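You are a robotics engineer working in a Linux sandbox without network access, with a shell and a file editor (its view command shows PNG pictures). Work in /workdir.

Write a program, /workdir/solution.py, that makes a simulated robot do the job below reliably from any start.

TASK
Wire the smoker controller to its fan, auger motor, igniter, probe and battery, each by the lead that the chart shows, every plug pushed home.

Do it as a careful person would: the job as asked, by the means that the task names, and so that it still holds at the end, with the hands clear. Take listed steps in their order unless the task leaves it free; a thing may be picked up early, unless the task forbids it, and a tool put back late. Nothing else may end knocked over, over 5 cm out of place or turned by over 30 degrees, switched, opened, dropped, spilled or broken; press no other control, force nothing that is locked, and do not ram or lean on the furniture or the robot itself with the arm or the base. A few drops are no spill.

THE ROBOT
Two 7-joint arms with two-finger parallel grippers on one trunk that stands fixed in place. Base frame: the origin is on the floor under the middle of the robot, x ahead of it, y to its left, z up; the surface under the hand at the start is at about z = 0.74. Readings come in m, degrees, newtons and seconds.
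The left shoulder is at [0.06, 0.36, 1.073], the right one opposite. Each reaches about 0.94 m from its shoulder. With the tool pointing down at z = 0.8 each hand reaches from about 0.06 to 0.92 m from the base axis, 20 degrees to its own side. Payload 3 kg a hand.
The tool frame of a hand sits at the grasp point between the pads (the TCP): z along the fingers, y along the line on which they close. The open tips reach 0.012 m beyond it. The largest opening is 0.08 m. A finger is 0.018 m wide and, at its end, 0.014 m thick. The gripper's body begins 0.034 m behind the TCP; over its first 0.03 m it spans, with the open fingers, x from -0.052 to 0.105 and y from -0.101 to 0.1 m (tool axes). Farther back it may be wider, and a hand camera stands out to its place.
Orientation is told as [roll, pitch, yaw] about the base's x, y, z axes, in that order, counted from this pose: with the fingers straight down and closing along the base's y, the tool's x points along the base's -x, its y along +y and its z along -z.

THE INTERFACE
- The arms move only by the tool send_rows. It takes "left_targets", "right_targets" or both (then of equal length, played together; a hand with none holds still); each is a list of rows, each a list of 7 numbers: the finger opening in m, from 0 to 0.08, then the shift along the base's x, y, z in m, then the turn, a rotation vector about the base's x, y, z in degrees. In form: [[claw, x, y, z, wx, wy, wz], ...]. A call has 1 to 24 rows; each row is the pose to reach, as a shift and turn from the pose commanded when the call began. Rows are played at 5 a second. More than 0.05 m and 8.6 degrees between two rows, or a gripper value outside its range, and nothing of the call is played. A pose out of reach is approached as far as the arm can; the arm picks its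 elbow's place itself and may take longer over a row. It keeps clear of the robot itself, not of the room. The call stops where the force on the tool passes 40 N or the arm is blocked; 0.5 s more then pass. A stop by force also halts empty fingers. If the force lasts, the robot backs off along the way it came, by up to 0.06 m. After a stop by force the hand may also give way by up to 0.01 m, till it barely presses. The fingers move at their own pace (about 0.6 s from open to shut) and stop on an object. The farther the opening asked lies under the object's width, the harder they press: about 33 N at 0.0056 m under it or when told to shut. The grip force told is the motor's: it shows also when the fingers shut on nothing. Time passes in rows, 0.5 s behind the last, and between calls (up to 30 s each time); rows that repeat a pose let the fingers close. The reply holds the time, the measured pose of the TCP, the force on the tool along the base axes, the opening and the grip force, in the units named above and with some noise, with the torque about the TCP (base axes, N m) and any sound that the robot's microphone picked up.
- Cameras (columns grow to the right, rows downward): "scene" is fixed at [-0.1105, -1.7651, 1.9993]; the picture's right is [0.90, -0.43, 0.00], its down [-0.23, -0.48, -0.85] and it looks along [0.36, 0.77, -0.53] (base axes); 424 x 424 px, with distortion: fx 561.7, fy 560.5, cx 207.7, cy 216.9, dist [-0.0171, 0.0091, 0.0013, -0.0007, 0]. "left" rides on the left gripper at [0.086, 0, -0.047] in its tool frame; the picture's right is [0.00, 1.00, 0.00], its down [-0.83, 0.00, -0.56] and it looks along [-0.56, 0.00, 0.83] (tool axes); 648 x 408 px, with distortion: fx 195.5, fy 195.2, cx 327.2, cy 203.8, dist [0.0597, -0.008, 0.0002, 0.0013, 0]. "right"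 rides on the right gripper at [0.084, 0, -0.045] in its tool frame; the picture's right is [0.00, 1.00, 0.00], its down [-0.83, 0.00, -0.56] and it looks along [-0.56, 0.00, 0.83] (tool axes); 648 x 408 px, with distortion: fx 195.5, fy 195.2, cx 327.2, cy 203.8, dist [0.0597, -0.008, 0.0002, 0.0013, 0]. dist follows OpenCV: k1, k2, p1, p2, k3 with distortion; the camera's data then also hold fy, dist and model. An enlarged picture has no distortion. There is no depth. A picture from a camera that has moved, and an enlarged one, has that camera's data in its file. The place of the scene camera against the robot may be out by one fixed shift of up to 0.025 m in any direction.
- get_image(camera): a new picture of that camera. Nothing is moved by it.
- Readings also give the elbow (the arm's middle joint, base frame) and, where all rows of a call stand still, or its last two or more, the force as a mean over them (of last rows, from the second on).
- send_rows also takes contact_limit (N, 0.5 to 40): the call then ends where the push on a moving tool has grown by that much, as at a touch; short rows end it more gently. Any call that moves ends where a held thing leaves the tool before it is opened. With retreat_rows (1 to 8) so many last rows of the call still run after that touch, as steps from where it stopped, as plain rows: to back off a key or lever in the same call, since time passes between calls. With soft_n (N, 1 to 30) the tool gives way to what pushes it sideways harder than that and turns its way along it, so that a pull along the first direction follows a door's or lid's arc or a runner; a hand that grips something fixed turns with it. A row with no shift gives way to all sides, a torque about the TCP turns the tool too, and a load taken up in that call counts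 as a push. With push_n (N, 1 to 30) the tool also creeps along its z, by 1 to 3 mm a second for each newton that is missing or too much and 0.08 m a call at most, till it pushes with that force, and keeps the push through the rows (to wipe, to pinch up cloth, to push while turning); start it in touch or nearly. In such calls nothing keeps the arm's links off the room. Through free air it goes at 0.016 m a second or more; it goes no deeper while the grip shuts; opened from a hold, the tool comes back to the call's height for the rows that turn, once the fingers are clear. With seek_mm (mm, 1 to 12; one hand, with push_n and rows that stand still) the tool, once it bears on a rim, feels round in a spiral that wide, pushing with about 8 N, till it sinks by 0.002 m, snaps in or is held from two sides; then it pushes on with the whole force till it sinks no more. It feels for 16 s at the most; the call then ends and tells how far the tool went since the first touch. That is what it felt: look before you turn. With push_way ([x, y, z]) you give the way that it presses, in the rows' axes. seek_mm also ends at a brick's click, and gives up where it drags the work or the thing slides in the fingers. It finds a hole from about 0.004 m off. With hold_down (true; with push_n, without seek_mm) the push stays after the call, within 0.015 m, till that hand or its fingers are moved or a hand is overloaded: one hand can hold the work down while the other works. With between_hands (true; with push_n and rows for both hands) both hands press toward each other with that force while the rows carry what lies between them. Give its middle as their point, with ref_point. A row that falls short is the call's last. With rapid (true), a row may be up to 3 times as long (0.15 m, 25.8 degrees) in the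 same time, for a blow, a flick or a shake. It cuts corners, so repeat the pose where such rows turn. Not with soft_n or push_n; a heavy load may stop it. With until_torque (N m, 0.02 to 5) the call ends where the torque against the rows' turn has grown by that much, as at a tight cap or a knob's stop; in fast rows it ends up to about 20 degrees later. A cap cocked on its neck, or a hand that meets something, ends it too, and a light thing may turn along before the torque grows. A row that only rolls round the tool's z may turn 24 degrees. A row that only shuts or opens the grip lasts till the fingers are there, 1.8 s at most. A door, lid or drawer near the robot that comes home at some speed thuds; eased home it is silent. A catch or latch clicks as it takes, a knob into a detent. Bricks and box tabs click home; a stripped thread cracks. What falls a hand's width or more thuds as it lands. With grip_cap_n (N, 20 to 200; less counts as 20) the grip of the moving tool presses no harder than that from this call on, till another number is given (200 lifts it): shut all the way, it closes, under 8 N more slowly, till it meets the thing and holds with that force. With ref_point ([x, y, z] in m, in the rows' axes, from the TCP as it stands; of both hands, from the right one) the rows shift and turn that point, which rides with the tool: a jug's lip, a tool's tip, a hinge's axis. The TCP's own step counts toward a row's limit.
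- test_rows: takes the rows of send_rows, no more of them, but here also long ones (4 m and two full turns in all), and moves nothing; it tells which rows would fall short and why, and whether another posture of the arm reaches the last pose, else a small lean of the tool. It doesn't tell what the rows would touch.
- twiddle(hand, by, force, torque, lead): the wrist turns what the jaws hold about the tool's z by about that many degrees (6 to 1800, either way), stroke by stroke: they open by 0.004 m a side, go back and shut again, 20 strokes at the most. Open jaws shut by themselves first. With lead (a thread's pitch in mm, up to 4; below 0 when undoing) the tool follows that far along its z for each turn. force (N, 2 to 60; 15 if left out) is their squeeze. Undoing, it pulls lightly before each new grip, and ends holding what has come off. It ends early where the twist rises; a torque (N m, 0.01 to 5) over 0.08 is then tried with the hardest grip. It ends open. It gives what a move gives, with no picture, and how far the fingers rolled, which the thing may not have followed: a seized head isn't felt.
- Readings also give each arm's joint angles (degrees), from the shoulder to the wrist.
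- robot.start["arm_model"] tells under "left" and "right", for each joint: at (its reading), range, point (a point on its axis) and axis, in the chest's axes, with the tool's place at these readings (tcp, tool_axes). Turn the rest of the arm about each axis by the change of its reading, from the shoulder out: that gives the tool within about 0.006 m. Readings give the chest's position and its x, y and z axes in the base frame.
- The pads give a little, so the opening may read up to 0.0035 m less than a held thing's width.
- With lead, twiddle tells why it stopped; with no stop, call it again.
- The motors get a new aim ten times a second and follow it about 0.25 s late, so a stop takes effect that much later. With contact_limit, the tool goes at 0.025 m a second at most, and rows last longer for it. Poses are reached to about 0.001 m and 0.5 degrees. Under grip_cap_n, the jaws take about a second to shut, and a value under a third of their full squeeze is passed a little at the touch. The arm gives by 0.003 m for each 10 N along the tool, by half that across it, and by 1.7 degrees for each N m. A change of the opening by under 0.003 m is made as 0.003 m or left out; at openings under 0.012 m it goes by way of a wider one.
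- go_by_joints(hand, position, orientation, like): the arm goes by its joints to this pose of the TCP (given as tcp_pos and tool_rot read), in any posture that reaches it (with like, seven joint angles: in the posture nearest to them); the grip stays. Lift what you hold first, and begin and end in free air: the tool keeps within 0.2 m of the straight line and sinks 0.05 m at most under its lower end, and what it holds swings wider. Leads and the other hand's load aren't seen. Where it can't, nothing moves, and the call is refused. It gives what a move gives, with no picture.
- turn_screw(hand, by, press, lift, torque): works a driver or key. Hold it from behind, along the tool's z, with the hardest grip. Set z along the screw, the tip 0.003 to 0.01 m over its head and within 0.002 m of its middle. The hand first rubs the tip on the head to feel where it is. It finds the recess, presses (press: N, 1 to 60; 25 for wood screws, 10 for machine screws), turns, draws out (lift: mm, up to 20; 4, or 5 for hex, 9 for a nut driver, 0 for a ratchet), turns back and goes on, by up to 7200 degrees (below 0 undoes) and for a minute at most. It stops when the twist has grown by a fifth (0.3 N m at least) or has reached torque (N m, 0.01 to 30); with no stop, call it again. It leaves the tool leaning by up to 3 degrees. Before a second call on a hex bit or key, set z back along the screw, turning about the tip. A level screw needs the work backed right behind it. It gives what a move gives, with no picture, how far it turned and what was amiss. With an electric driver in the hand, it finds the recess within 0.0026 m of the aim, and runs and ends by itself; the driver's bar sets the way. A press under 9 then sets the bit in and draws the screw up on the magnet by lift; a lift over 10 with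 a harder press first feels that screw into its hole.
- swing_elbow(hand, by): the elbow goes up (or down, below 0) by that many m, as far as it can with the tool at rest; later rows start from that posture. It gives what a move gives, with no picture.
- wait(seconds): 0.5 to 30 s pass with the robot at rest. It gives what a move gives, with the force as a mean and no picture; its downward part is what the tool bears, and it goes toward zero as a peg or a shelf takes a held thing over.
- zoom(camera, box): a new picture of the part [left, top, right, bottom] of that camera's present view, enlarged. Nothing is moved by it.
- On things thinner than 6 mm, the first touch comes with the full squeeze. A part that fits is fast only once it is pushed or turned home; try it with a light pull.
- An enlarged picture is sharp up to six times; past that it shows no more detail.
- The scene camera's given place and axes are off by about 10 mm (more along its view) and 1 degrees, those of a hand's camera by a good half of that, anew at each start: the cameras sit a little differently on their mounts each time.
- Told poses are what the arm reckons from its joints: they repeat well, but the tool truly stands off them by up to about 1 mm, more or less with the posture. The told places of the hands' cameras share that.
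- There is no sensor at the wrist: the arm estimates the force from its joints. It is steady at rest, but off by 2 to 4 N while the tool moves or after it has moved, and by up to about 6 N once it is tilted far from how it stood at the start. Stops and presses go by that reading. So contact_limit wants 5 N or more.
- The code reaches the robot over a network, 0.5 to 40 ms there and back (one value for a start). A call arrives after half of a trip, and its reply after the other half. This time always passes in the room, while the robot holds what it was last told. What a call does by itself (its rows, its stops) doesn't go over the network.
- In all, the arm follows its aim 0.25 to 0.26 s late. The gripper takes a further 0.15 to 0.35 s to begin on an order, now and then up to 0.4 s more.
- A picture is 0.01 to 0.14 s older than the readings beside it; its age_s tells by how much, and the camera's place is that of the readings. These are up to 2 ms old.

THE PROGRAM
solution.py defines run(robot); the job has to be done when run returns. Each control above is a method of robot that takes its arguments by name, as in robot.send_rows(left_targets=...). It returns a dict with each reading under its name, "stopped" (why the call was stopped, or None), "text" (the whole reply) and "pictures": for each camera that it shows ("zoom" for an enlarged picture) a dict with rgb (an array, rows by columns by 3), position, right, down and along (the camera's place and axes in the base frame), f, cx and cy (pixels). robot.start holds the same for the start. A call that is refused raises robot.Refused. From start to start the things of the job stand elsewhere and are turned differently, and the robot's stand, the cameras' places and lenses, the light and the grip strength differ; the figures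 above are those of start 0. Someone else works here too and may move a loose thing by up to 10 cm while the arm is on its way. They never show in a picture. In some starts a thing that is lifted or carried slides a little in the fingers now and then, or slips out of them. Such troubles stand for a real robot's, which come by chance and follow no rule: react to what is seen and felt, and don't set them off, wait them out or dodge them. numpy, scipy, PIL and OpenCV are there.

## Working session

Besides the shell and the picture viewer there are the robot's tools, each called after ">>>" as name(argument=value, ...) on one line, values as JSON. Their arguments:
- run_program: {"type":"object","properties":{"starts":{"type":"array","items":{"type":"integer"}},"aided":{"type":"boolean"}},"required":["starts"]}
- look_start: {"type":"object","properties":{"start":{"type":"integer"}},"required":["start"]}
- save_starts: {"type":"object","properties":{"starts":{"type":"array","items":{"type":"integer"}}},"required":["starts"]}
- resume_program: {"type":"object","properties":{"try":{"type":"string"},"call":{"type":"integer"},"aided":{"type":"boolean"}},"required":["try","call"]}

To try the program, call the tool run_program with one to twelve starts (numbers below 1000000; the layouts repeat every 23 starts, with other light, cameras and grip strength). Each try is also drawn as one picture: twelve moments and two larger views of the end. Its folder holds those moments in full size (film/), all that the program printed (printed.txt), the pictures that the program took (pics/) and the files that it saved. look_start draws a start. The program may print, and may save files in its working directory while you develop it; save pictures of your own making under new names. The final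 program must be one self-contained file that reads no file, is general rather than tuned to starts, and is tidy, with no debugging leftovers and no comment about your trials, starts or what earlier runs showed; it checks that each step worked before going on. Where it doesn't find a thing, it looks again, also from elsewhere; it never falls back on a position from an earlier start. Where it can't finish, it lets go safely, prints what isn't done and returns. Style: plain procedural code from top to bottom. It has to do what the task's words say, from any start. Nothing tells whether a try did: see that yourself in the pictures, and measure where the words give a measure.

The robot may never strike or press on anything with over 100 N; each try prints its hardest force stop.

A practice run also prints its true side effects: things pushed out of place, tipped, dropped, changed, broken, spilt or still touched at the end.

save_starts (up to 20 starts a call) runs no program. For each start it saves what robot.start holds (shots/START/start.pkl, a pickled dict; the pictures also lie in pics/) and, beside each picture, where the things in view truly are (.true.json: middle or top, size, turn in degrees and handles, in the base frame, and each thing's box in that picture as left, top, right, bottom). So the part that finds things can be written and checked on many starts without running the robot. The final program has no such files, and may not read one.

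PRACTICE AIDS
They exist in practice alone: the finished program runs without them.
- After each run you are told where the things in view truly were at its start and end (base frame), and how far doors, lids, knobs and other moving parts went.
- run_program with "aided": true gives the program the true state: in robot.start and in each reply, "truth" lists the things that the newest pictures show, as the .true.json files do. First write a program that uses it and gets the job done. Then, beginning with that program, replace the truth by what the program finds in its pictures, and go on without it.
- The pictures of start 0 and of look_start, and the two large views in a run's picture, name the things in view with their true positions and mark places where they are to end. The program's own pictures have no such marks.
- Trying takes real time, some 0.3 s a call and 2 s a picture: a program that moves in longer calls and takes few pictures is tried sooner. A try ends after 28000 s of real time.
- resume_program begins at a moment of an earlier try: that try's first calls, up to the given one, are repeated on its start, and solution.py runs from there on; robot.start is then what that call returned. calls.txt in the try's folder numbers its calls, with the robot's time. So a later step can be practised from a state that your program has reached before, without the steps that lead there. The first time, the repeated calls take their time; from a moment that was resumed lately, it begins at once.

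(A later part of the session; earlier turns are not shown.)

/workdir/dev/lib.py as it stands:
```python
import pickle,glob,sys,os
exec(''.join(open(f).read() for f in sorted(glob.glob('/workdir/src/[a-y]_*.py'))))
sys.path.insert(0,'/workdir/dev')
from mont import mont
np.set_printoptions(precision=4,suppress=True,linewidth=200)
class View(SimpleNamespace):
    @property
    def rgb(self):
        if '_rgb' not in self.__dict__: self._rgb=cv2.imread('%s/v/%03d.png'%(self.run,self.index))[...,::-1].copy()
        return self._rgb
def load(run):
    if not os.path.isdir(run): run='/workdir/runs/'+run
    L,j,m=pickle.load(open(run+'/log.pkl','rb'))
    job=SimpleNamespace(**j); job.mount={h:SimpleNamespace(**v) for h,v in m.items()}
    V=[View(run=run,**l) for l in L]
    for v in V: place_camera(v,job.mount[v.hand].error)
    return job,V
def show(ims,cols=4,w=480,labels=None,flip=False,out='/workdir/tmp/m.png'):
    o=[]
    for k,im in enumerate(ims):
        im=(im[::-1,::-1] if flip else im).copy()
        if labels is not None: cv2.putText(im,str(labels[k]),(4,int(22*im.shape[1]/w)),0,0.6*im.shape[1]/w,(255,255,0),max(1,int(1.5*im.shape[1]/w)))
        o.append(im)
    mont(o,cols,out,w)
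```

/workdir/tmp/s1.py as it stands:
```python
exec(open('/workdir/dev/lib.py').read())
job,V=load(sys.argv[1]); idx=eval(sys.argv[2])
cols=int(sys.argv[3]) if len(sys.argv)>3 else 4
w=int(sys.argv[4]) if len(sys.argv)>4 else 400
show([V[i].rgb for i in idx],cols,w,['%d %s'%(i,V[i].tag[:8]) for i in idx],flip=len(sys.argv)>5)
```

>>> run_program(starts=[204,205,206,207,208,209,210,211,212,214,221,223])

```text
start 204: the program ran to its end; ended at 810 s after 490 calls; force stops 0; side effects: none; picture: runs/040_start204/film.png
truly, at the start (base frame, m): orange lead middle [0.698, -0.089, 0.743]; orange plug middle [0.635, -0.19, 0.746], turned -17.0 degrees; orange plug middle [0.675, -0.207, 0.746], turned -22.0 degrees; red lead middle [0.536, 0.218, 0.742]; red plug middle [0.564, 0.334, 0.746], turned -24.0 degrees; red plug middle [0.604, 0.316, 0.746], turned -24.0 degrees; purple lead middle [0.655, -0.184, 0.744]; purple plug middle [0.622, -0.298, 0.746], turned 168.0 degrees; purple plug middle [0.666, -0.3, 0.746], turned 171.0 degrees; green lead middle [0.75, 0.362, 0.742]; green plug middle [0.695, 0.455, 0.746], turned -164.0 degrees; green plug middle [0.729, 0.482, 0.746], turned -159.0 degrees; white lead middle [0.698, 0.007, 0.744]; white plug middle [0.667, 0.114, 0.746], turned 176.0 degrees; white plug middle [0.714, 0.134, 0.746], turned -176.0 degrees
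truly, at the end (base frame, m): orange lead middle [0.683, 0.314, 0.763]; orange plug middle [0.777, 0.184, 0.786], turned -97.0 degrees; orange plug middle [0.777, 0.445, 0.786], turned -123.0 degrees; red lead middle [0.671, 0.225, 0.767]; red plug middle [0.777, 0.315, 0.786], turned 90.0 degrees; red plug middle [0.777, 0.142, 0.786], turned 90.0 degrees; purple lead middle [0.667, -0.015, 0.759]; purple plug middle [0.777, -0.09, 0.786], turned -121.0 degrees; purple plug middle [0.777, 0.058, 0.786], turned -153.0 degrees; green lead middle [0.687, -0.034, 0.766]; green plug middle [0.777, 0.1, 0.786], turned -69.0 degrees; green plug middle [0.777, -0.175, 0.786], turned -56.0 degrees; white lead middle [0.689, -0.129, 0.77]; white plug middle [0.777, 0.016, 0.786], turned -90.0 degrees; white plug middle [0.777, -0.272, 0.786], turned 80.0 degrees; wiring chart middle [1.069, 0.07, 0.873], turned -96.0 degrees
All five leads are plugged in at both ends.

start 205: the program ran to its end; ended at 789 s after 476 calls; force stops 1, the hardest at 40 N; side effects: none; picture: runs/040_start205/film.png
truly, at the start (base frame, m): orange lead middle [0.698, -0.197, 0.744]; orange plug middle [0.637, -0.3, 0.746], turned 157.0 degrees; orange plug middle [0.681, -0.316, 0.746], turned 162.0 degrees; red lead middle [0.558, 0.153, 0.742]; red plug middle [0.584, 0.27, 0.746], turned 129.0 degrees; red plug middle [0.624, 0.253, 0.746], turned -7.0 degrees; purple lead middle [0.7, -0.278, 0.744]; purple plug middle [0.67, -0.389, 0.746], turned -3.0 degrees; purple plug middle [0.713, -0.397, 0.746], turned -9.0 degrees; green lead middle [0.744, 0.234, 0.742]; green plug middle [0.684, 0.328, 0.746], turned 140.0 degrees; green plug middle [0.72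, 0.354, 0.746], turned 98.0 degrees; white lead middle [0.737, -0.08, 0.742]; white plug middle [0.689, 0.03, 0.746], turned 111.0 degrees; white plug middle [0.732, 0.039, 0.746], turned 145.0 degrees
truly, at the end (base frame, m): orange lead middle [0.683, 0.217, 0.76]; orange plug middle [0.776, 0.085, 0.785], turned -111.0 degrees; orange plug middle [0.777, 0.345, 0.786], turned 103.0 degrees; red lead middle [0.668, 0.129, 0.764]; red plug middle [0.777, 0.215, 0.786], turned -90.0 degrees; red plug middle [0.777, 0.042, 0.786], turned -4.0 degrees; purple lead middle [0.668, -0.119, 0.759]; purple plug middle [0.777, -0.19, 0.786], turned -104.0 degrees; purple plug middle [0.777, -0.042, 0.786], turned -100.0 degrees; green lead middle [0.687, -0.135, 0.765]; green plug middle [0.777, 0.0, 0.786], turned -88.0 degrees; green plug middle [0.777, -0.275, 0.786], turned -71.0 degrees; white lead middle [0.689, -0.228, 0.768]; white plug middle [0.777, -0.084, 0.786], turned -88.0 degrees; white plug middle [0.777, -0.372, 0.786], turned -52.0 degrees; wiring chart middle [1.073, 0.044, 0.873], turned -98.0 degrees
All five leads are plugged in at both ends.

start 206: the program ran to its end; ended at 668 s after 424 calls; force stops 0; side effects: none; picture: runs/040_start206/film.png
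truly, at the start (base frame, m): orange lead middle [0.608, -0.11, 0.744]; orange plug middle [0.574, -0.226, 0.746], turned 176.0 degrees; orange plug middle [0.646, -0.229, 0.746], turned -176.0 degrees; red lead middle [0.718, 0.162, 0.742]; red plug middle [0.677, 0.275, 0.746], turned 178.0 degrees; red plug middle [0.72, 0.282, 0.746], turned 33.0 degrees; purple lead middle [0.653, -0.199, 0.742]; purple plug middle [0.65, -0.319, 0.746], turned 16.0 degrees; purple plug middle [0.693, -0.312, 0.746], turned 164.0 degrees; green lead middle [0.619, 0.238, 0.742]; green plug middle [0.592, 0.355, 0.746], turned 56.0 degrees; green plug middle [0.636, 0.357, 0.746], turned 22.0 degrees; white lead middle [0.717, -0.08, 0.742]; white plug middle [0.707, 0.039, 0.746], turned 60.0 degrees; white plug middle [0.75, 0.034, 0.746], turned 27.0 degrees
truly, at the end (base frame, m): orange lead middle [0.682, 0.265, 0.764]; orange plug middle [0.777, 0.134, 0.786], turned -94.0 degrees; orange plug middle [0.777, 0.395, 0.786], turned 105.0 degrees; red lead middle [0.668, 0.178, 0.762]; red plug middle [0.777, 0.265, 0.786], turned -87.0 degrees; red plug middle [0.777, 0.092, 0.786], turned -85.0 degrees; purple lead middle [0.666, -0.064, 0.762]; purple plug middle [0.777, -0.14, 0.786], turned -96.0 degrees; purple plug middle [0.777, 0.008, 0.786], turned 128.0 degrees; green lead middle [0.692, -0.09, 0.769]; green plug middle [0.777, 0.05, 0.786], turned 90.0 degrees; green plug middle [0.777, -0.225, 0.786], turned 89.0 degrees; white lead middle [0.694, -0.174, 0.769]; white plug middle [0.777, -0.034, 0.786], turned 91.0 degrees; white plug middle [0.777, -0.322, 0.786], turned 90.0 degrees; wiring chart middle [1.066, 0.111, 0.873], turned -99.0 degrees
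All five leads are plugged in at both ends.

start 207: the program ran to its end; ended at 1008 s after 589 calls; force stops 0; side effects: none; picture: runs/040_start207/film.png
truly, at the start (base frame, m): orange lead middle [0.634, -0.281, 0.745]; orange plug middle [0.575, -0.388, 0.746], turned 162.0 degrees; orange plug middle [0.616, -0.395, 0.746], turned 156.0 degrees; red lead middle [0.538, 0.132, 0.743]; red plug middle [0.575, 0.245, 0.746], turned -29.0 degrees; red plug middle [0.615, 0.226, 0.747], turned -45.0 degrees; purple lead middle [0.686, -0.377, 0.744]; purple plug middle [0.69, -0.493, 0.746], turned 11.0 degrees; purple plug middle [0.733, -0.491, 0.746], turned 14.0 degrees; green lead middle [0.632, 0.239, 0.742]; green plug middle [0.667, 0.354, 0.746], turned 14.0 degrees; green plug middle [0.706, 0.334, 0.746], turned 57.0 degrees; white lead middle [0.747, -0.172, 0.742]; white plug middle [0.714, -0.057, 0.746], turned 59.0 degrees; white plug middle [0.757, -0.053, 0.746], turned 26.0 degrees
truly, at the end (base frame, m): orange lead middle [0.683, 0.165, 0.762]; orange plug middle [0.777, 0.034, 0.785], turned 129.0 degrees; orange plug middle [0.777, 0.295, 0.786], turned -129.0 degrees; red lead middle [0.673, 0.084, 0.77]; red plug middle [0.776, -0.008, 0.785], turned 92.0 degrees; red plug middle [0.777, 0.165, 0.786], turned 90.0 degrees; purple lead middle [0.665, -0.164, 0.762]; purple plug middle [0.776, -0.24, 0.785], turned -105.0 degrees; purple plug middle [0.777, -0.092, 0.786], turned -101.0 degrees; green lead middle [0.696, -0.182, 0.772]; green plug middle [0.777, -0.05, 0.786], turned -91.0 degrees; green plug middle [0.777, -0.325, 0.786], turned -90.0 degrees; white lead middle [0.688, -0.278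, 0.779]; white plug middle [0.777, -0.134, 0.786], turned 79.0 degrees; white plug middle [0.777, -0.422, 0.786], turned -99.0 degrees; wiring chart middle [1.07, -0.134, 0.873], turned -86.0 degrees
All five leads are plugged in at both ends.

start 208: the program ran to its end; ended at 702 s after 440 calls; force stops 0; side effects: none; picture: runs/040_start208/film.png
truly, at the start (base frame, m): orange lead middle [0.552, -0.032, 0.742]; orange plug middle [0.571, -0.15, 0.746], turned -166.0 degrees; orange plug middle [0.613, -0.135, 0.746], turned -167.0 degrees; red lead middle [0.618, 0.187, 0.742]; red plug middle [0.588, 0.303, 0.746], turned 173.0 degrees; red plug middle [0.632, 0.306, 0.746], turned 25.0 degrees; purple lead middle [0.708, -0.198, 0.742]; purple plug middle [0.653, -0.305, 0.746], turned 60.0 degrees; purple plug middle [0.695, -0.317, 0.746], turned 156.0 degrees; green lead middle [0.691, 0.342, 0.742]; green plug middle [0.661, 0.457, 0.746], turned 57.0 degrees; green plug middle [0.704, 0.46, 0.746], turned 24.0 degrees; white lead middle [0.692, -0.002, 0.742]; white plug middle [0.667, 0.115, 0.746], turned 54.0 degrees; white plug middle [0.711, 0.117, 0.746], turned 30.0 degrees
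truly, at the end (base frame, m): orange lead middle [0.683, 0.315, 0.764]; orange plug middle [0.777, 0.184, 0.786], turned -92.0 degrees; orange plug middle [0.777, 0.445, 0.786], turned -95.0 degrees; red lead middle [0.668, 0.227, 0.764]; red plug middle [0.777, 0.315, 0.786], turned -87.0 degrees; red plug middle [0.777, 0.142, 0.786], turned -81.0 degrees; purple lead middle [0.666, -0.014, 0.761]; purple plug middle [0.777, -0.09, 0.785], turned -103.0 degrees; purple plug middle [0.777, 0.058, 0.786], turned -153.0 degrees; green lead middle [0.685, -0.037, 0.767]; green plug middle [0.777, 0.1, 0.786], turned 90.0 degrees; green plug middle [0.777, -0.175, 0.786], turned 70.0 degrees; white lead middle [0.69, -0.128, 0.767]; white plug middle [0.777, 0.016, 0.786], turned -89.0 degrees; white plug middle [0.777, -0.272, 0.786], turned -77.0 degrees; wiring chart middle [1.096, -0.002, 0.873], turned -93.0 degrees
All five leads are plugged in at both ends.

start 209: the program ran to its end; ended at 957 s after 552 calls; force stops 1, the hardest at 40 N; side effects: none; picture: runs/040_start209/film.png
truly, at the start (base frame, m): orange lead middle [0.697, -0.02, 0.744]; orange plug middle [0.615, -0.11, 0.746], turned 151.0 degrees; orange plug middle [0.655, -0.129, 0.747], turned 148.0 degrees; red lead middle [0.65, 0.189, 0.742]; red plug middle [0.591, 0.291, 0.746], turned -164.0 degrees; red plug middle [0.631, 0.309, 0.746], turned 45.0 degrees; purple lead middle [0.642, -0.114, 0.746]; purple plug middle [0.662, -0.229, 0.746], turned -162.0 degrees; purple plug middle [0.704, -0.214, 0.746], turned -165.0 degrees; green lead middle [0.658, 0.366, 0.742]; green plug middle [0.634, 0.485, 0.746], turned 15.0 degrees; green plug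 middle [0.678, 0.483, 0.746], turned 17.0 degrees; white lead middle [0.724, -0.003, 0.743]; white plug middle [0.697, 0.105, 0.747], turned -23.0 degrees; white plug middle [0.769, 0.12, 0.746], turned 119.0 degrees
truly, at the end (base frame, m): orange lead middle [0.682, 0.315, 0.764]; orange plug middle [0.777, 0.185, 0.786], turned 95.0 degrees; orange plug middle [0.777, 0.445, 0.786], turned 92.0 degrees; red lead middle [0.668, 0.233, 0.764]; red plug middle [0.777, 0.315, 0.786], turned -87.0 degrees; red plug middle [0.777, 0.142, 0.786], turned -77.0 degrees; purple lead middle [0.665, -0.018, 0.762]; purple plug middle [0.777, -0.09, 0.786], turned -97.0 degrees; purple plug middle [0.777, 0.058, 0.786], turned 133.0 degrees; green lead middle [0.684, -0.038, 0.77]; green plug middle [0.776, 0.099, 0.786], turned 87.0 degrees; green plug middle [0.777, -0.175, 0.786], turned 76.0 degrees; white lead middle [0.695, -0.127, 0.769]; white plug middle [0.777, 0.016, 0.786], turned 90.0 degrees; white plug middle [0.777, -0.272, 0.786], turned 88.0 degrees; wiring chart middle [1.064, 0.0, 0.873], turned -95.0 degrees
All five leads are plugged in at both ends.

start 210: the program ran to its end; ended at 784 s after 489 calls; force stops 0; side effects: none; picture: runs/040_start210/film.png
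truly, at the start (base frame, m): orange lead middle [0.673, -0.029, 0.743]; orange plug middle [0.627, -0.141, 0.746], turned 170.0 degrees; orange plug middle [0.666, -0.146, 0.746], turned 164.0 degrees; red lead middle [0.596, 0.18, 0.742]; red plug middle [0.584, 0.299, 0.746], turned 148.0 degrees; red plug middle [0.628, 0.296, 0.746], turned 63.0 degrees; purple lead middle [0.734, -0.156, 0.743]; purple plug middle [0.709, -0.235, 0.746], turned 114.0 degrees; purple plug middle [0.745, -0.26, 0.746], turned 138.0 degrees; green lead middle [0.727, 0.254, 0.742]; green plug middle [0.691, 0.368, 0.746], turned 61.0 degrees; green plug middle [0.735, 0.373, 0.746], turned 27.0 degrees; white lead middle [0.707, -0.015, 0.745]; white plug middle [0.622, 0.066, 0.747], turned -130.0 degrees; white plug middle [0.675, 0.107, 0.747], turned -138.0 degrees
truly, at the end (base frame, m): orange lead middle [0.683, 0.315, 0.768]; orange plug middle [0.777, 0.445, 0.786], turned 65.0 degrees; orange plug middle [0.777, 0.184, 0.786], turned 88.0 degrees; red lead middle [0.668, 0.227, 0.764]; red plug middle [0.777, 0.315, 0.786], turned -89.0 degrees; red plug middle [0.777, 0.142, 0.786], turned -88.0 degrees; purple lead middle [0.698, 0.023, 0.762]; purple plug middle [0.777, 0.058, 0.786], turned -85.0 degrees; purple plug middle [0.777, -0.09, 0.785], turned -58.0 degrees; green lead middle [0.686, -0.037, 0.763]; green plug middle [0.777, 0.1, 0.786], turned -86.0 degrees; green plug middle [0.776, -0.175, 0.785], turned 61.0 degrees; white lead middle [0.691, -0.127, 0.769]; white plug middle [0.777, -0.272, 0.786], turned -100.0 degrees; white plug middle [0.777, 0.016, 0.786], turned 98.0 degrees; wiring chart middle [1.065, 0.173, 0.873], turned -87.0 degrees
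All five leads are plugged in at both ends.

start 211: the program ran to its end; ended at 710 s after 448 calls; force stops 0; side effects: none; picture: runs/040_start211/film.png
truly, at the start (base frame, m): orange lead middle [0.618, -0.073, 0.742]; orange plug middle [0.592, -0.19, 0.746], turned 53.0 degrees; orange plug middle [0.636, -0.191, 0.746], turned 173.0 degrees; red lead middle [0.67, 0.194, 0.742]; red plug middle [0.609, 0.298, 0.746], turned 177.0 degrees; red plug middle [0.651, 0.313, 0.746], turned 79.0 degrees; purple lead middle [0.653, -0.234, 0.742]; purple plug middle [0.621, -0.353, 0.746], turned 34.0 degrees; purple plug middle [0.664, -0.345, 0.746], turned -175.0 degrees; green lead middle [0.72, 0.309, 0.742]; green plug middle [0.652, 0.408, 0.746], turned 76.0 degrees; green plug middle [0.693, 0.425, 0.746], turned 44.0 degrees; white lead middle [0.754, -0.018, 0.742]; white plug middle [0.709, 0.085, 0.746], turned 107.0 degrees; white plug middle [0.749, 0.105, 0.746], turned 91.0 degrees
truly, at the end (base frame, m): orange lead middle [0.683, 0.265, 0.764]; orange plug middle [0.777, 0.134, 0.786], turned -94.0 degrees; orange plug middle [0.777, 0.395, 0.786], turned -122.0 degrees; red lead middle [0.668, 0.179, 0.763]; red plug middle [0.777, 0.265, 0.786], turned 70.0 degrees; red plug middle [0.777, 0.092, 0.786], turned -83.0 degrees; purple lead middle [0.669, -0.052, 0.762]; purple plug middle [0.777, -0.14, 0.786], turned -123.0 degrees; purple plug middle [0.777, 0.008, 0.786], turned -155.0 degrees; green lead middle [0.686, -0.088, 0.767]; green plug middle [0.776, 0.05, 0.786], turned 98.0 degrees; green plug middle [0.777, -0.225, 0.786], turned 87.0 degrees; white lead middle [0.691, -0.176, 0.767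]; white plug middle [0.776, -0.034, 0.787], turned 131.0 degrees; white plug middle [0.777, -0.322, 0.786], turned -82.0 degrees; wiring chart middle [1.075, 0.117, 0.873], turned -84.0 degrees
All five leads are plugged in at both ends.

start 212: the program ran to its end; ended at 925 s after 585 calls; force stops 0; side effects: none; picture: runs/040_start212/film.png
truly, at the start (base frame, m): orange lead middle [0.534, -0.095, 0.741]; orange plug middle [0.582, -0.205, 0.746], turned -146.0 degrees; orange plug middle [0.618, -0.18, 0.746], turned -146.0 degrees; red lead middle [0.645, 0.271, 0.742]; red plug middle [0.62, 0.388, 0.746], turned 169.0 degrees; red plug middle [0.664, 0.389, 0.746], turned 29.0 degrees; purple lead middle [0.727, -0.231, 0.742]; purple plug middle [0.672, -0.337, 0.746], turned 59.0 degrees; purple plug middle [0.714, -0.35, 0.746], turned 156.0 degrees; green lead middle [0.735, 0.245, 0.742]; green plug middle [0.7, 0.359, 0.746], turned 67.0 degrees; green plug middle [0.744, 0.364, 0.746], turned 64.0 degrees; white lead middle [0.717, 0.026, 0.742]; white plug middle [0.708, 0.145, 0.746], turned 55.0 degrees; white plug middle [0.751, 0.14, 0.747], turned 52.0 degrees
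truly, at the end (base frame, m): orange lead middle [0.617, 0.126, 0.744]; orange plug middle [0.581, 0.247, 0.747], turned 178.0 degrees; orange plug middle [0.599, 0.23, 0.746], turned -161.0 degrees; red lead middle [0.682, -0.087, 0.743]; red plug middle [0.681, 0.035, 0.747], turned 60.0 degrees; red plug middle [0.724, 0.022, 0.747], turned 2.0 degrees; purple lead middle [0.728, -0.235, 0.742]; purple plug middle [0.673, -0.342, 0.747], turned 7.0 degrees; purple plug middle [0.714, -0.352, 0.747], turned 115.0 degrees; green lead middle [0.721, -0.407, 0.744]; green plug middle [0.678, -0.29, 0.748], turned -68.0 degrees; green plug middle [0.722, -0.292, 0.747], turned -57.0 degrees; white lead middle [0.629, -0.404, 0.743]; white plug middle [0.604, -0.286, 0.747], turned 176.0 degrees; white plug middle [0.645, -0.288, 0.747], turned 125.0 degrees
Not done: FAN, AUGER, IGNITER, PROBE, POWER (the FAN lead could not be plugged in).

start 214: the program ran to its end; ended at 997 s after 601 calls; force stops 1, the hardest at 40 N; side effects: none; picture: runs/040_start214/film.png
truly, at the start (base frame, m): orange lead middle [0.713, -0.146, 0.743]; orange plug middle [0.632, -0.235, 0.746], turned -3.0 degrees; orange plug middle [0.67, -0.257, 0.747], turned -100.0 degrees; red lead middle [0.607, 0.181, 0.742]; red plug middle [0.561, 0.291, 0.746], turned -180.0 degrees; red plug middle [0.582, 0.295, 0.746], turned 76.0 degrees; purple lead middle [0.724, -0.265, 0.744]; purple plug middle [0.701, -0.382, 0.746], turned 180.0 degrees; purple plug middle [0.744, -0.384, 0.746], turned 179.0 degrees; green lead middle [0.645, 0.29, 0.742]; green plug middle [0.639, 0.409, 0.746], turned 142.0 degrees; green plug middle [0.683, 0.403, 0.746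], turned 108.0 degrees; white lead middle [0.651, -0.072, 0.742]; white plug middle [0.666, 0.047, 0.746], turned 37.0 degrees; white plug middle [0.708, 0.033, 0.746], turned 3.0 degrees
truly, at the end (base frame, m): orange lead middle [0.683, 0.265, 0.764]; orange plug middle [0.777, 0.134, 0.786], turned -92.0 degrees; orange plug middle [0.777, 0.395, 0.786], turned 93.0 degrees; red lead middle [0.669, 0.18, 0.761]; red plug middle [0.777, 0.265, 0.786], turned 87.0 degrees; red plug middle [0.777, 0.092, 0.786], turned -83.0 degrees; purple lead middle [0.667, -0.074, 0.76]; purple plug middle [0.777, -0.14, 0.786], turned 94.0 degrees; purple plug middle [0.777, 0.008, 0.786], turned 93.0 degrees; green lead middle [0.686, -0.088, 0.768]; green plug middle [0.777, 0.05, 0.786], turned 88.0 degrees; green plug middle [0.777, -0.225, 0.786], turned -89.0 degrees; white lead middle [0.69, -0.177, 0.767]; white plug middle [0.777, -0.034, 0.786], turned -87.0 degrees; white plug middle [0.777, -0.322, 0.786], turned -74.0 degrees; wiring chart middle [1.088, 0.167, 0.873], turned -94.0 degrees
All five leads are plugged in at both ends.

start 221: the program ran to its end; ended at 772 s after 467 calls; force stops 1, the hardest at 44 N; side effects: none; picture: runs/040_start221/film.png
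truly, at the start (base frame, m): orange lead middle [0.686, -0.153, 0.742]; orange plug middle [0.596, -0.232, 0.746], turned 13.0 degrees; orange plug middle [0.631, -0.259, 0.746], turned 137.0 degrees; red lead middle [0.665, 0.132, 0.743]; red plug middle [0.598, 0.234, 0.746], turned 158.0 degrees; red plug middle [0.63, 0.24, 0.747], turned -8.0 degrees; purple lead middle [0.664, -0.266, 0.744]; purple plug middle [0.609, -0.375, 0.746], turned -5.0 degrees; purple plug middle [0.652, -0.381, 0.746], turned 161.0 degrees; green lead middle [0.704, 0.249, 0.744]; green plug middle [0.711, 0.367, 0.746], turned -13.0 degrees; green plug middle [0.754, 0.358, 0.746], turned -16.0 degrees; white lead middle [0.743, -0.12, 0.747]; white plug middle [0.68, -0.028, 0.746], turned 44.0 degrees; white plug middle [0.715, -0.002, 0.746], turned 38.0 degrees
truly, at the end (base frame, m): orange lead middle [0.684, 0.161, 0.768]; orange plug middle [0.777, 0.295, 0.786], turned -88.0 degrees; orange plug middle [0.777, 0.034, 0.786], turned 89.0 degrees; red lead middle [0.668, 0.077, 0.763]; red plug middle [0.777, 0.165, 0.786], turned -88.0 degrees; red plug middle [0.777, -0.008, 0.786], turned -95.0 degrees; purple lead middle [0.669, -0.147, 0.762]; purple plug middle [0.777, -0.24, 0.786], turned -94.0 degrees; purple plug middle [0.777, -0.092, 0.786], turned -101.0 degrees; green lead middle [0.687, -0.188, 0.772]; green plug middle [0.777, -0.325, 0.786], turned -92.0 degrees; green plug middle [0.776, -0.05, 0.787], turned 74.0 degrees; white lead middle [0.687, -0.275, 0.77]; white plug middle [0.777, -0.134, 0.786], turned -88.0 degrees; white plug middle [0.777, -0.422, 0.786], turned 88.0 degrees; wiring chart middle [1.035, 0.001, 0.873], turned -90.0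 degrees
All five leads are plugged in at both ends.

start 223: the program ran to its end; ended at 865 s after 524 calls; force stops 0; side effects: none; picture: runs/040_start223/film.png
truly, at the start (base frame, m): orange lead middle [0.683, -0.079, 0.744]; orange plug middle [0.602, -0.161, 0.746], turned 150.0 degrees; orange plug middle [0.638, -0.195, 0.747], turned 162.0 degrees; red lead middle [0.668, 0.212, 0.742]; red plug middle [0.627, 0.325, 0.746], turned 168.0 degrees; red plug middle [0.671, 0.332, 0.746], turned 24.0 degrees; purple lead middle [0.693, -0.266, 0.744]; purple plug middle [0.677, -0.382, 0.746], turned 179.0 degrees; purple plug middle [0.719, -0.384, 0.746], turned -176.0 degrees; green lead middle [0.695, 0.343, 0.742]; green plug middle [0.686, 0.465, 0.746], turned 11.0 degrees; green plug middle [0.724, 0.443, 0.746], turned -20.0 degrees; white lead middle [0.664, -0.106, 0.747]; white plug middle [0.634, 0.01, 0.746], turned 14.0 degrees; white plug middle [0.694, 0.003, 0.746], turned -21.0 degrees
truly, at the end (base frame, m): orange lead middle [0.682, 0.265, 0.763]; orange plug middle [0.776, 0.134, 0.785], turned -110.0 degrees; orange plug middle [0.777, 0.395, 0.786], turned -139.0 degrees; red lead middle [0.669, 0.18, 0.761]; red plug middle [0.776, 0.265, 0.786], turned 95.0 degrees; red plug middle [0.777, 0.092, 0.786], turned 86.0 degrees; purple lead middle [0.667, -0.07, 0.759]; purple plug middle [0.777, -0.14, 0.786], turned 95.0 degrees; purple plug middle [0.776, 0.008, 0.785], turned 103.0 degrees; green lead middle [0.688, -0.091, 0.766]; green plug middle [0.776, 0.05, 0.786], turned 102.0 degrees; green plug middle [0.776, -0.225, 0.785], turned 75.0 degrees; white lead middle [0.69, -0.178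, 0.769]; white plug middle [0.776, -0.322, 0.785], turned 169.0 degrees; white plug middle [0.777, -0.034, 0.785], turned 102.0 degrees
All five leads are plugged in at both ends.
```

```bash
cd /workdir; python3 dev/brief.py 040_start212 | cut -c1-260; python3 dev/seq.py 040_start212 0 20 2.4 0.66 -0.5
```

```text
0 #41 o: RAKE orange False #41 | make w R s=0.23 c0.35
1 #61 o: RAKE orange False #61 | make r L s=0.23 c0.24 Ur
2 #83 o: RAKE orange False #83 | make g R s=0.23 c1.48
3 #103 o: RAKE orange False #103 d12.24 | adva o L s=0.17 c1.27 w=0.0017 z=-0.5
4 #123 o: d3.50 | adva o L s=0.21 c0.66
5 #143 o: dinf | adva o L s=0.20 c0.37 w=0.0019 z=-0.5
6 #163 o: dinf | adva o L s=0.21 c0.52 w=0.0019 z=-0.6
7 #183 o: RAKE orange False #183 d0.08 | wire o L body c0.08 -> None
8 #195 o: RAKE orange False #195 d0.92 | wire o L body c0.92 -> None
9 #204 o: RAKE orange False #204 d1.48 | wire o L body c1.48 -> None
10 #213 o: RAKE orange False #213 d2.08 | wire o L body c2.08 -> None
11 #222 o: RAKE orange False #222 d2.66 | wire o L body c2.66 -> None
12 #231 o: RAKE orange False #231 d3.22 | adva o L s=0.15 c1.71
13 #252 o: dinf | adva o L s=0.22 c0.79 w=0.0017 z=-0.4 Ul
14 #274 o: d0.52 | wire o L body c0.52 -> None
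15 #283 o: d1.12 | wire o L body c1.12 -> None
16 #292 o: d1.73 | wire o L body c1.73 -> None
17 #301 o: d2.36 | wire o L body c2.36 -> None
18 #310 o: d3.01 | wire o L body c3.01 -> None
19 #319 o: d3.59 | wire o L body c3.59 -> None
20 #328 o: d4.08 | adva o L s=0.20 c0.80
21 #348 o: dinf | adva o L s=0.21 c0.81
22 #368 o: d3.42 | wire o L body c3.42 !!#372 stopped in row 5 (left hand): the force on the tool changed by as much as was asked; the c move failed touch_down {'left': array([ 1., 1., 13., 0., 0., -0.])} -> None
23 #379 o: d3.77 | wire o L body c3.77 !!#383 stopped in row 6 (left hand): the force on the tool changed by as much as was asked; the c move failed touch_down {'left': array([ 1., 1., 13., -0., -0., -0.])} -> None
24 #390 o: dinf | adva o L s=0.22 c0.89
25 #411 o: d1.61 | wire o L body c1.61 -> None
26 #420 o: d2.20 | wire o L body c2.20 -> None
27 #429 o: d2.78 | wire o L body c2.78 -> None
28 #438 o: d3.35 | wire o L body c3.35 -> None
29 #447 o: d4.01 | wire o L body c4.01 -> None
30 #456 o: d4.60 | wire o L body c4.60 -> None
31 #465 o: d5.20 | wire o L body c5.20 -> None
32 #474 o: d5.81 | adva o L s=0.22 c0.53
33 #494 o: d2.07 | wire o L body c2.07 -> None
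34 #503 o: | make r R s=0.22 c0.34
35 #523 o: dinf | adva o L s=0.19 c0.35
36 #543 o: dinf | adva o L s=0.21 c0.69 w=0.0019 z=-0.5
37 #563 o: d2.07 | wire o L body c2.07 -> None
38 #572 o: d2.81 | wire o L body c2.81 -> None
39 #581 o: d3.37 | wire o L body c3.37 -> None Not done: FAN, AUGER, IGNITER, PROBE, POWER (the FAN lead could not be
40 surveys
```

View /workdir/tmp/m.png

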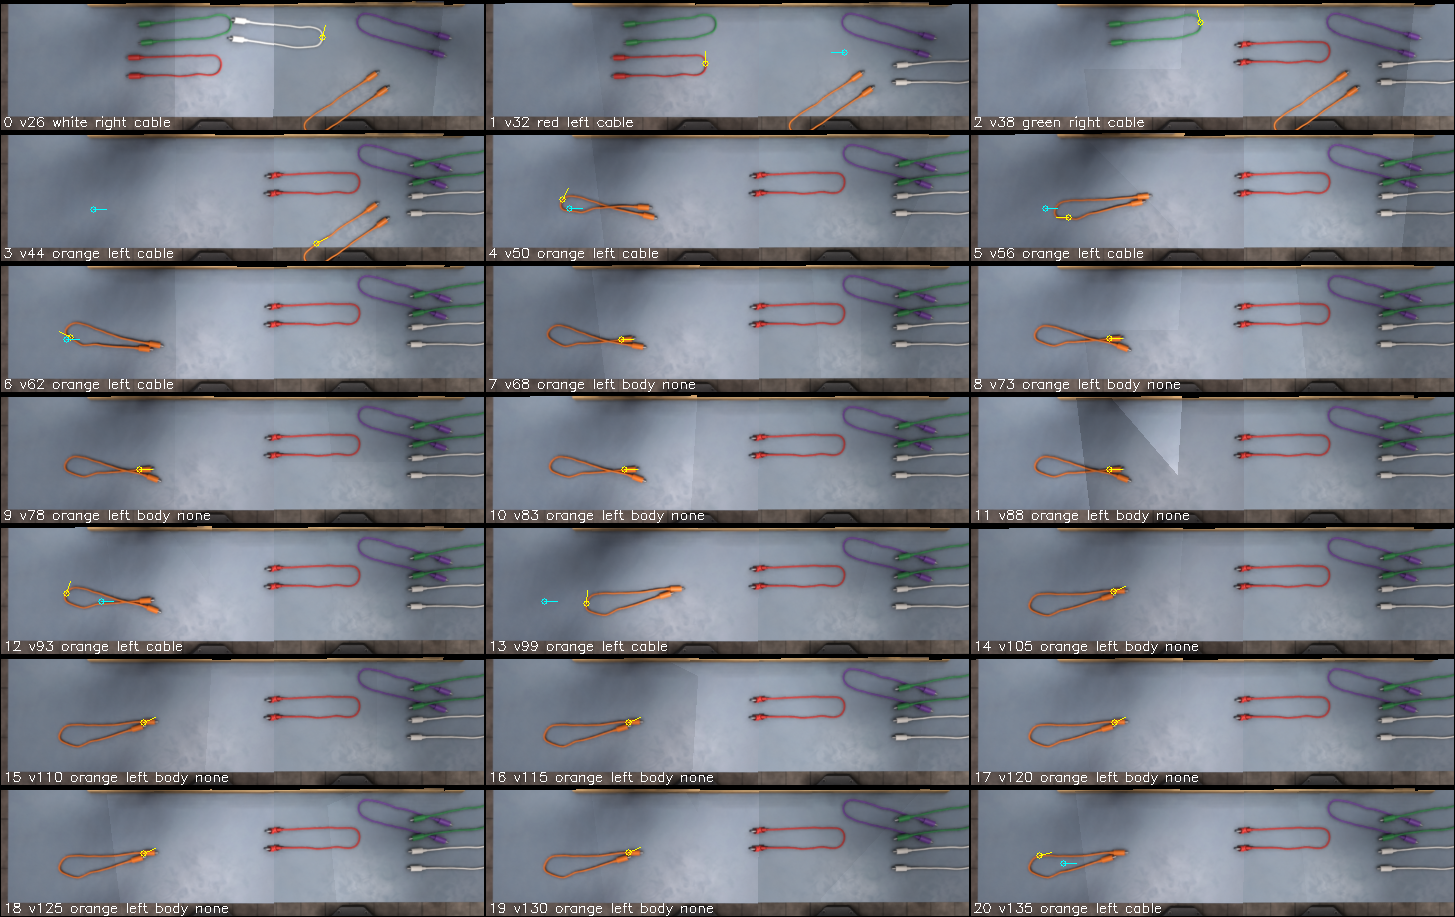

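```bash
cd /workdir; grep SURVEY runs/040_start212/trace.txt | sed -n '5,9p;13,16p;23p' | cut -c1-110; python3 tmp/s1.py 040_start212 "[72,77,109,145,68,105]" 3 520
```

```text
SURVEY #123 v50 t181 lead orange home [] o(0.169 +0.283 h-95) o(0.191 +0.271 h-102) r(0.136 +0.011 h92) r(0.09
SURVEY #143 v56 t219 lead orange home [] o(0.145 +0.251 h-88) r(0.136 +0.011 h92) r(0.093 +0.010 h93) p(0.074 
SURVEY #163 v62 t259 lead orange home [] o(0.185 +0.298 h-98) r(0.136 +0.011 h92) r(0.094 +0.009 h93) p(0.075 
SURVEY #183 v68 t297 lead orange home [] o(0.172 +0.324 h-79) o(0.176 +0.373 h87) r(0.136 +0.011 h92) r(0.093 
SURVEY #195 v73 t316 lead orange home [] o(0.170 +0.316 h-80) o(0.172 +0.373 h86) r(0.136 +0.012 h92) r(0.093 
SURVEY #231 v93 t360 lead orange home [] o(0.172 +0.373 h86) o(0.170 +0.317 h-81) r(0.136 +0.011 h92) r(0.095 
SURVEY #252 v99 t403 lead orange home [] o(0.144 +0.218 h99) r(0.136 +0.012 h92) r(0.093 +0.010 h93) p(0.075 -
SURVEY #274 v105 t445 lead orange home [] o(0.163 +0.334 h-78) o(0.147 +0.307 h-91) r(0.136 +0.012 h92) r(0.09
SURVEY #283 v110 t454 lead orange home [] o(0.163 +0.334 h-78) o(0.147 +0.308 h-92) r(0.136 +0.011 h92) r(0.09
SURVEY #368 v147 t582 lead orange home [] o(0.193 +0.286 h-112) o(0.204 +0.308 h-97) r(0.136 +0.012 h92) r(0.0
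```

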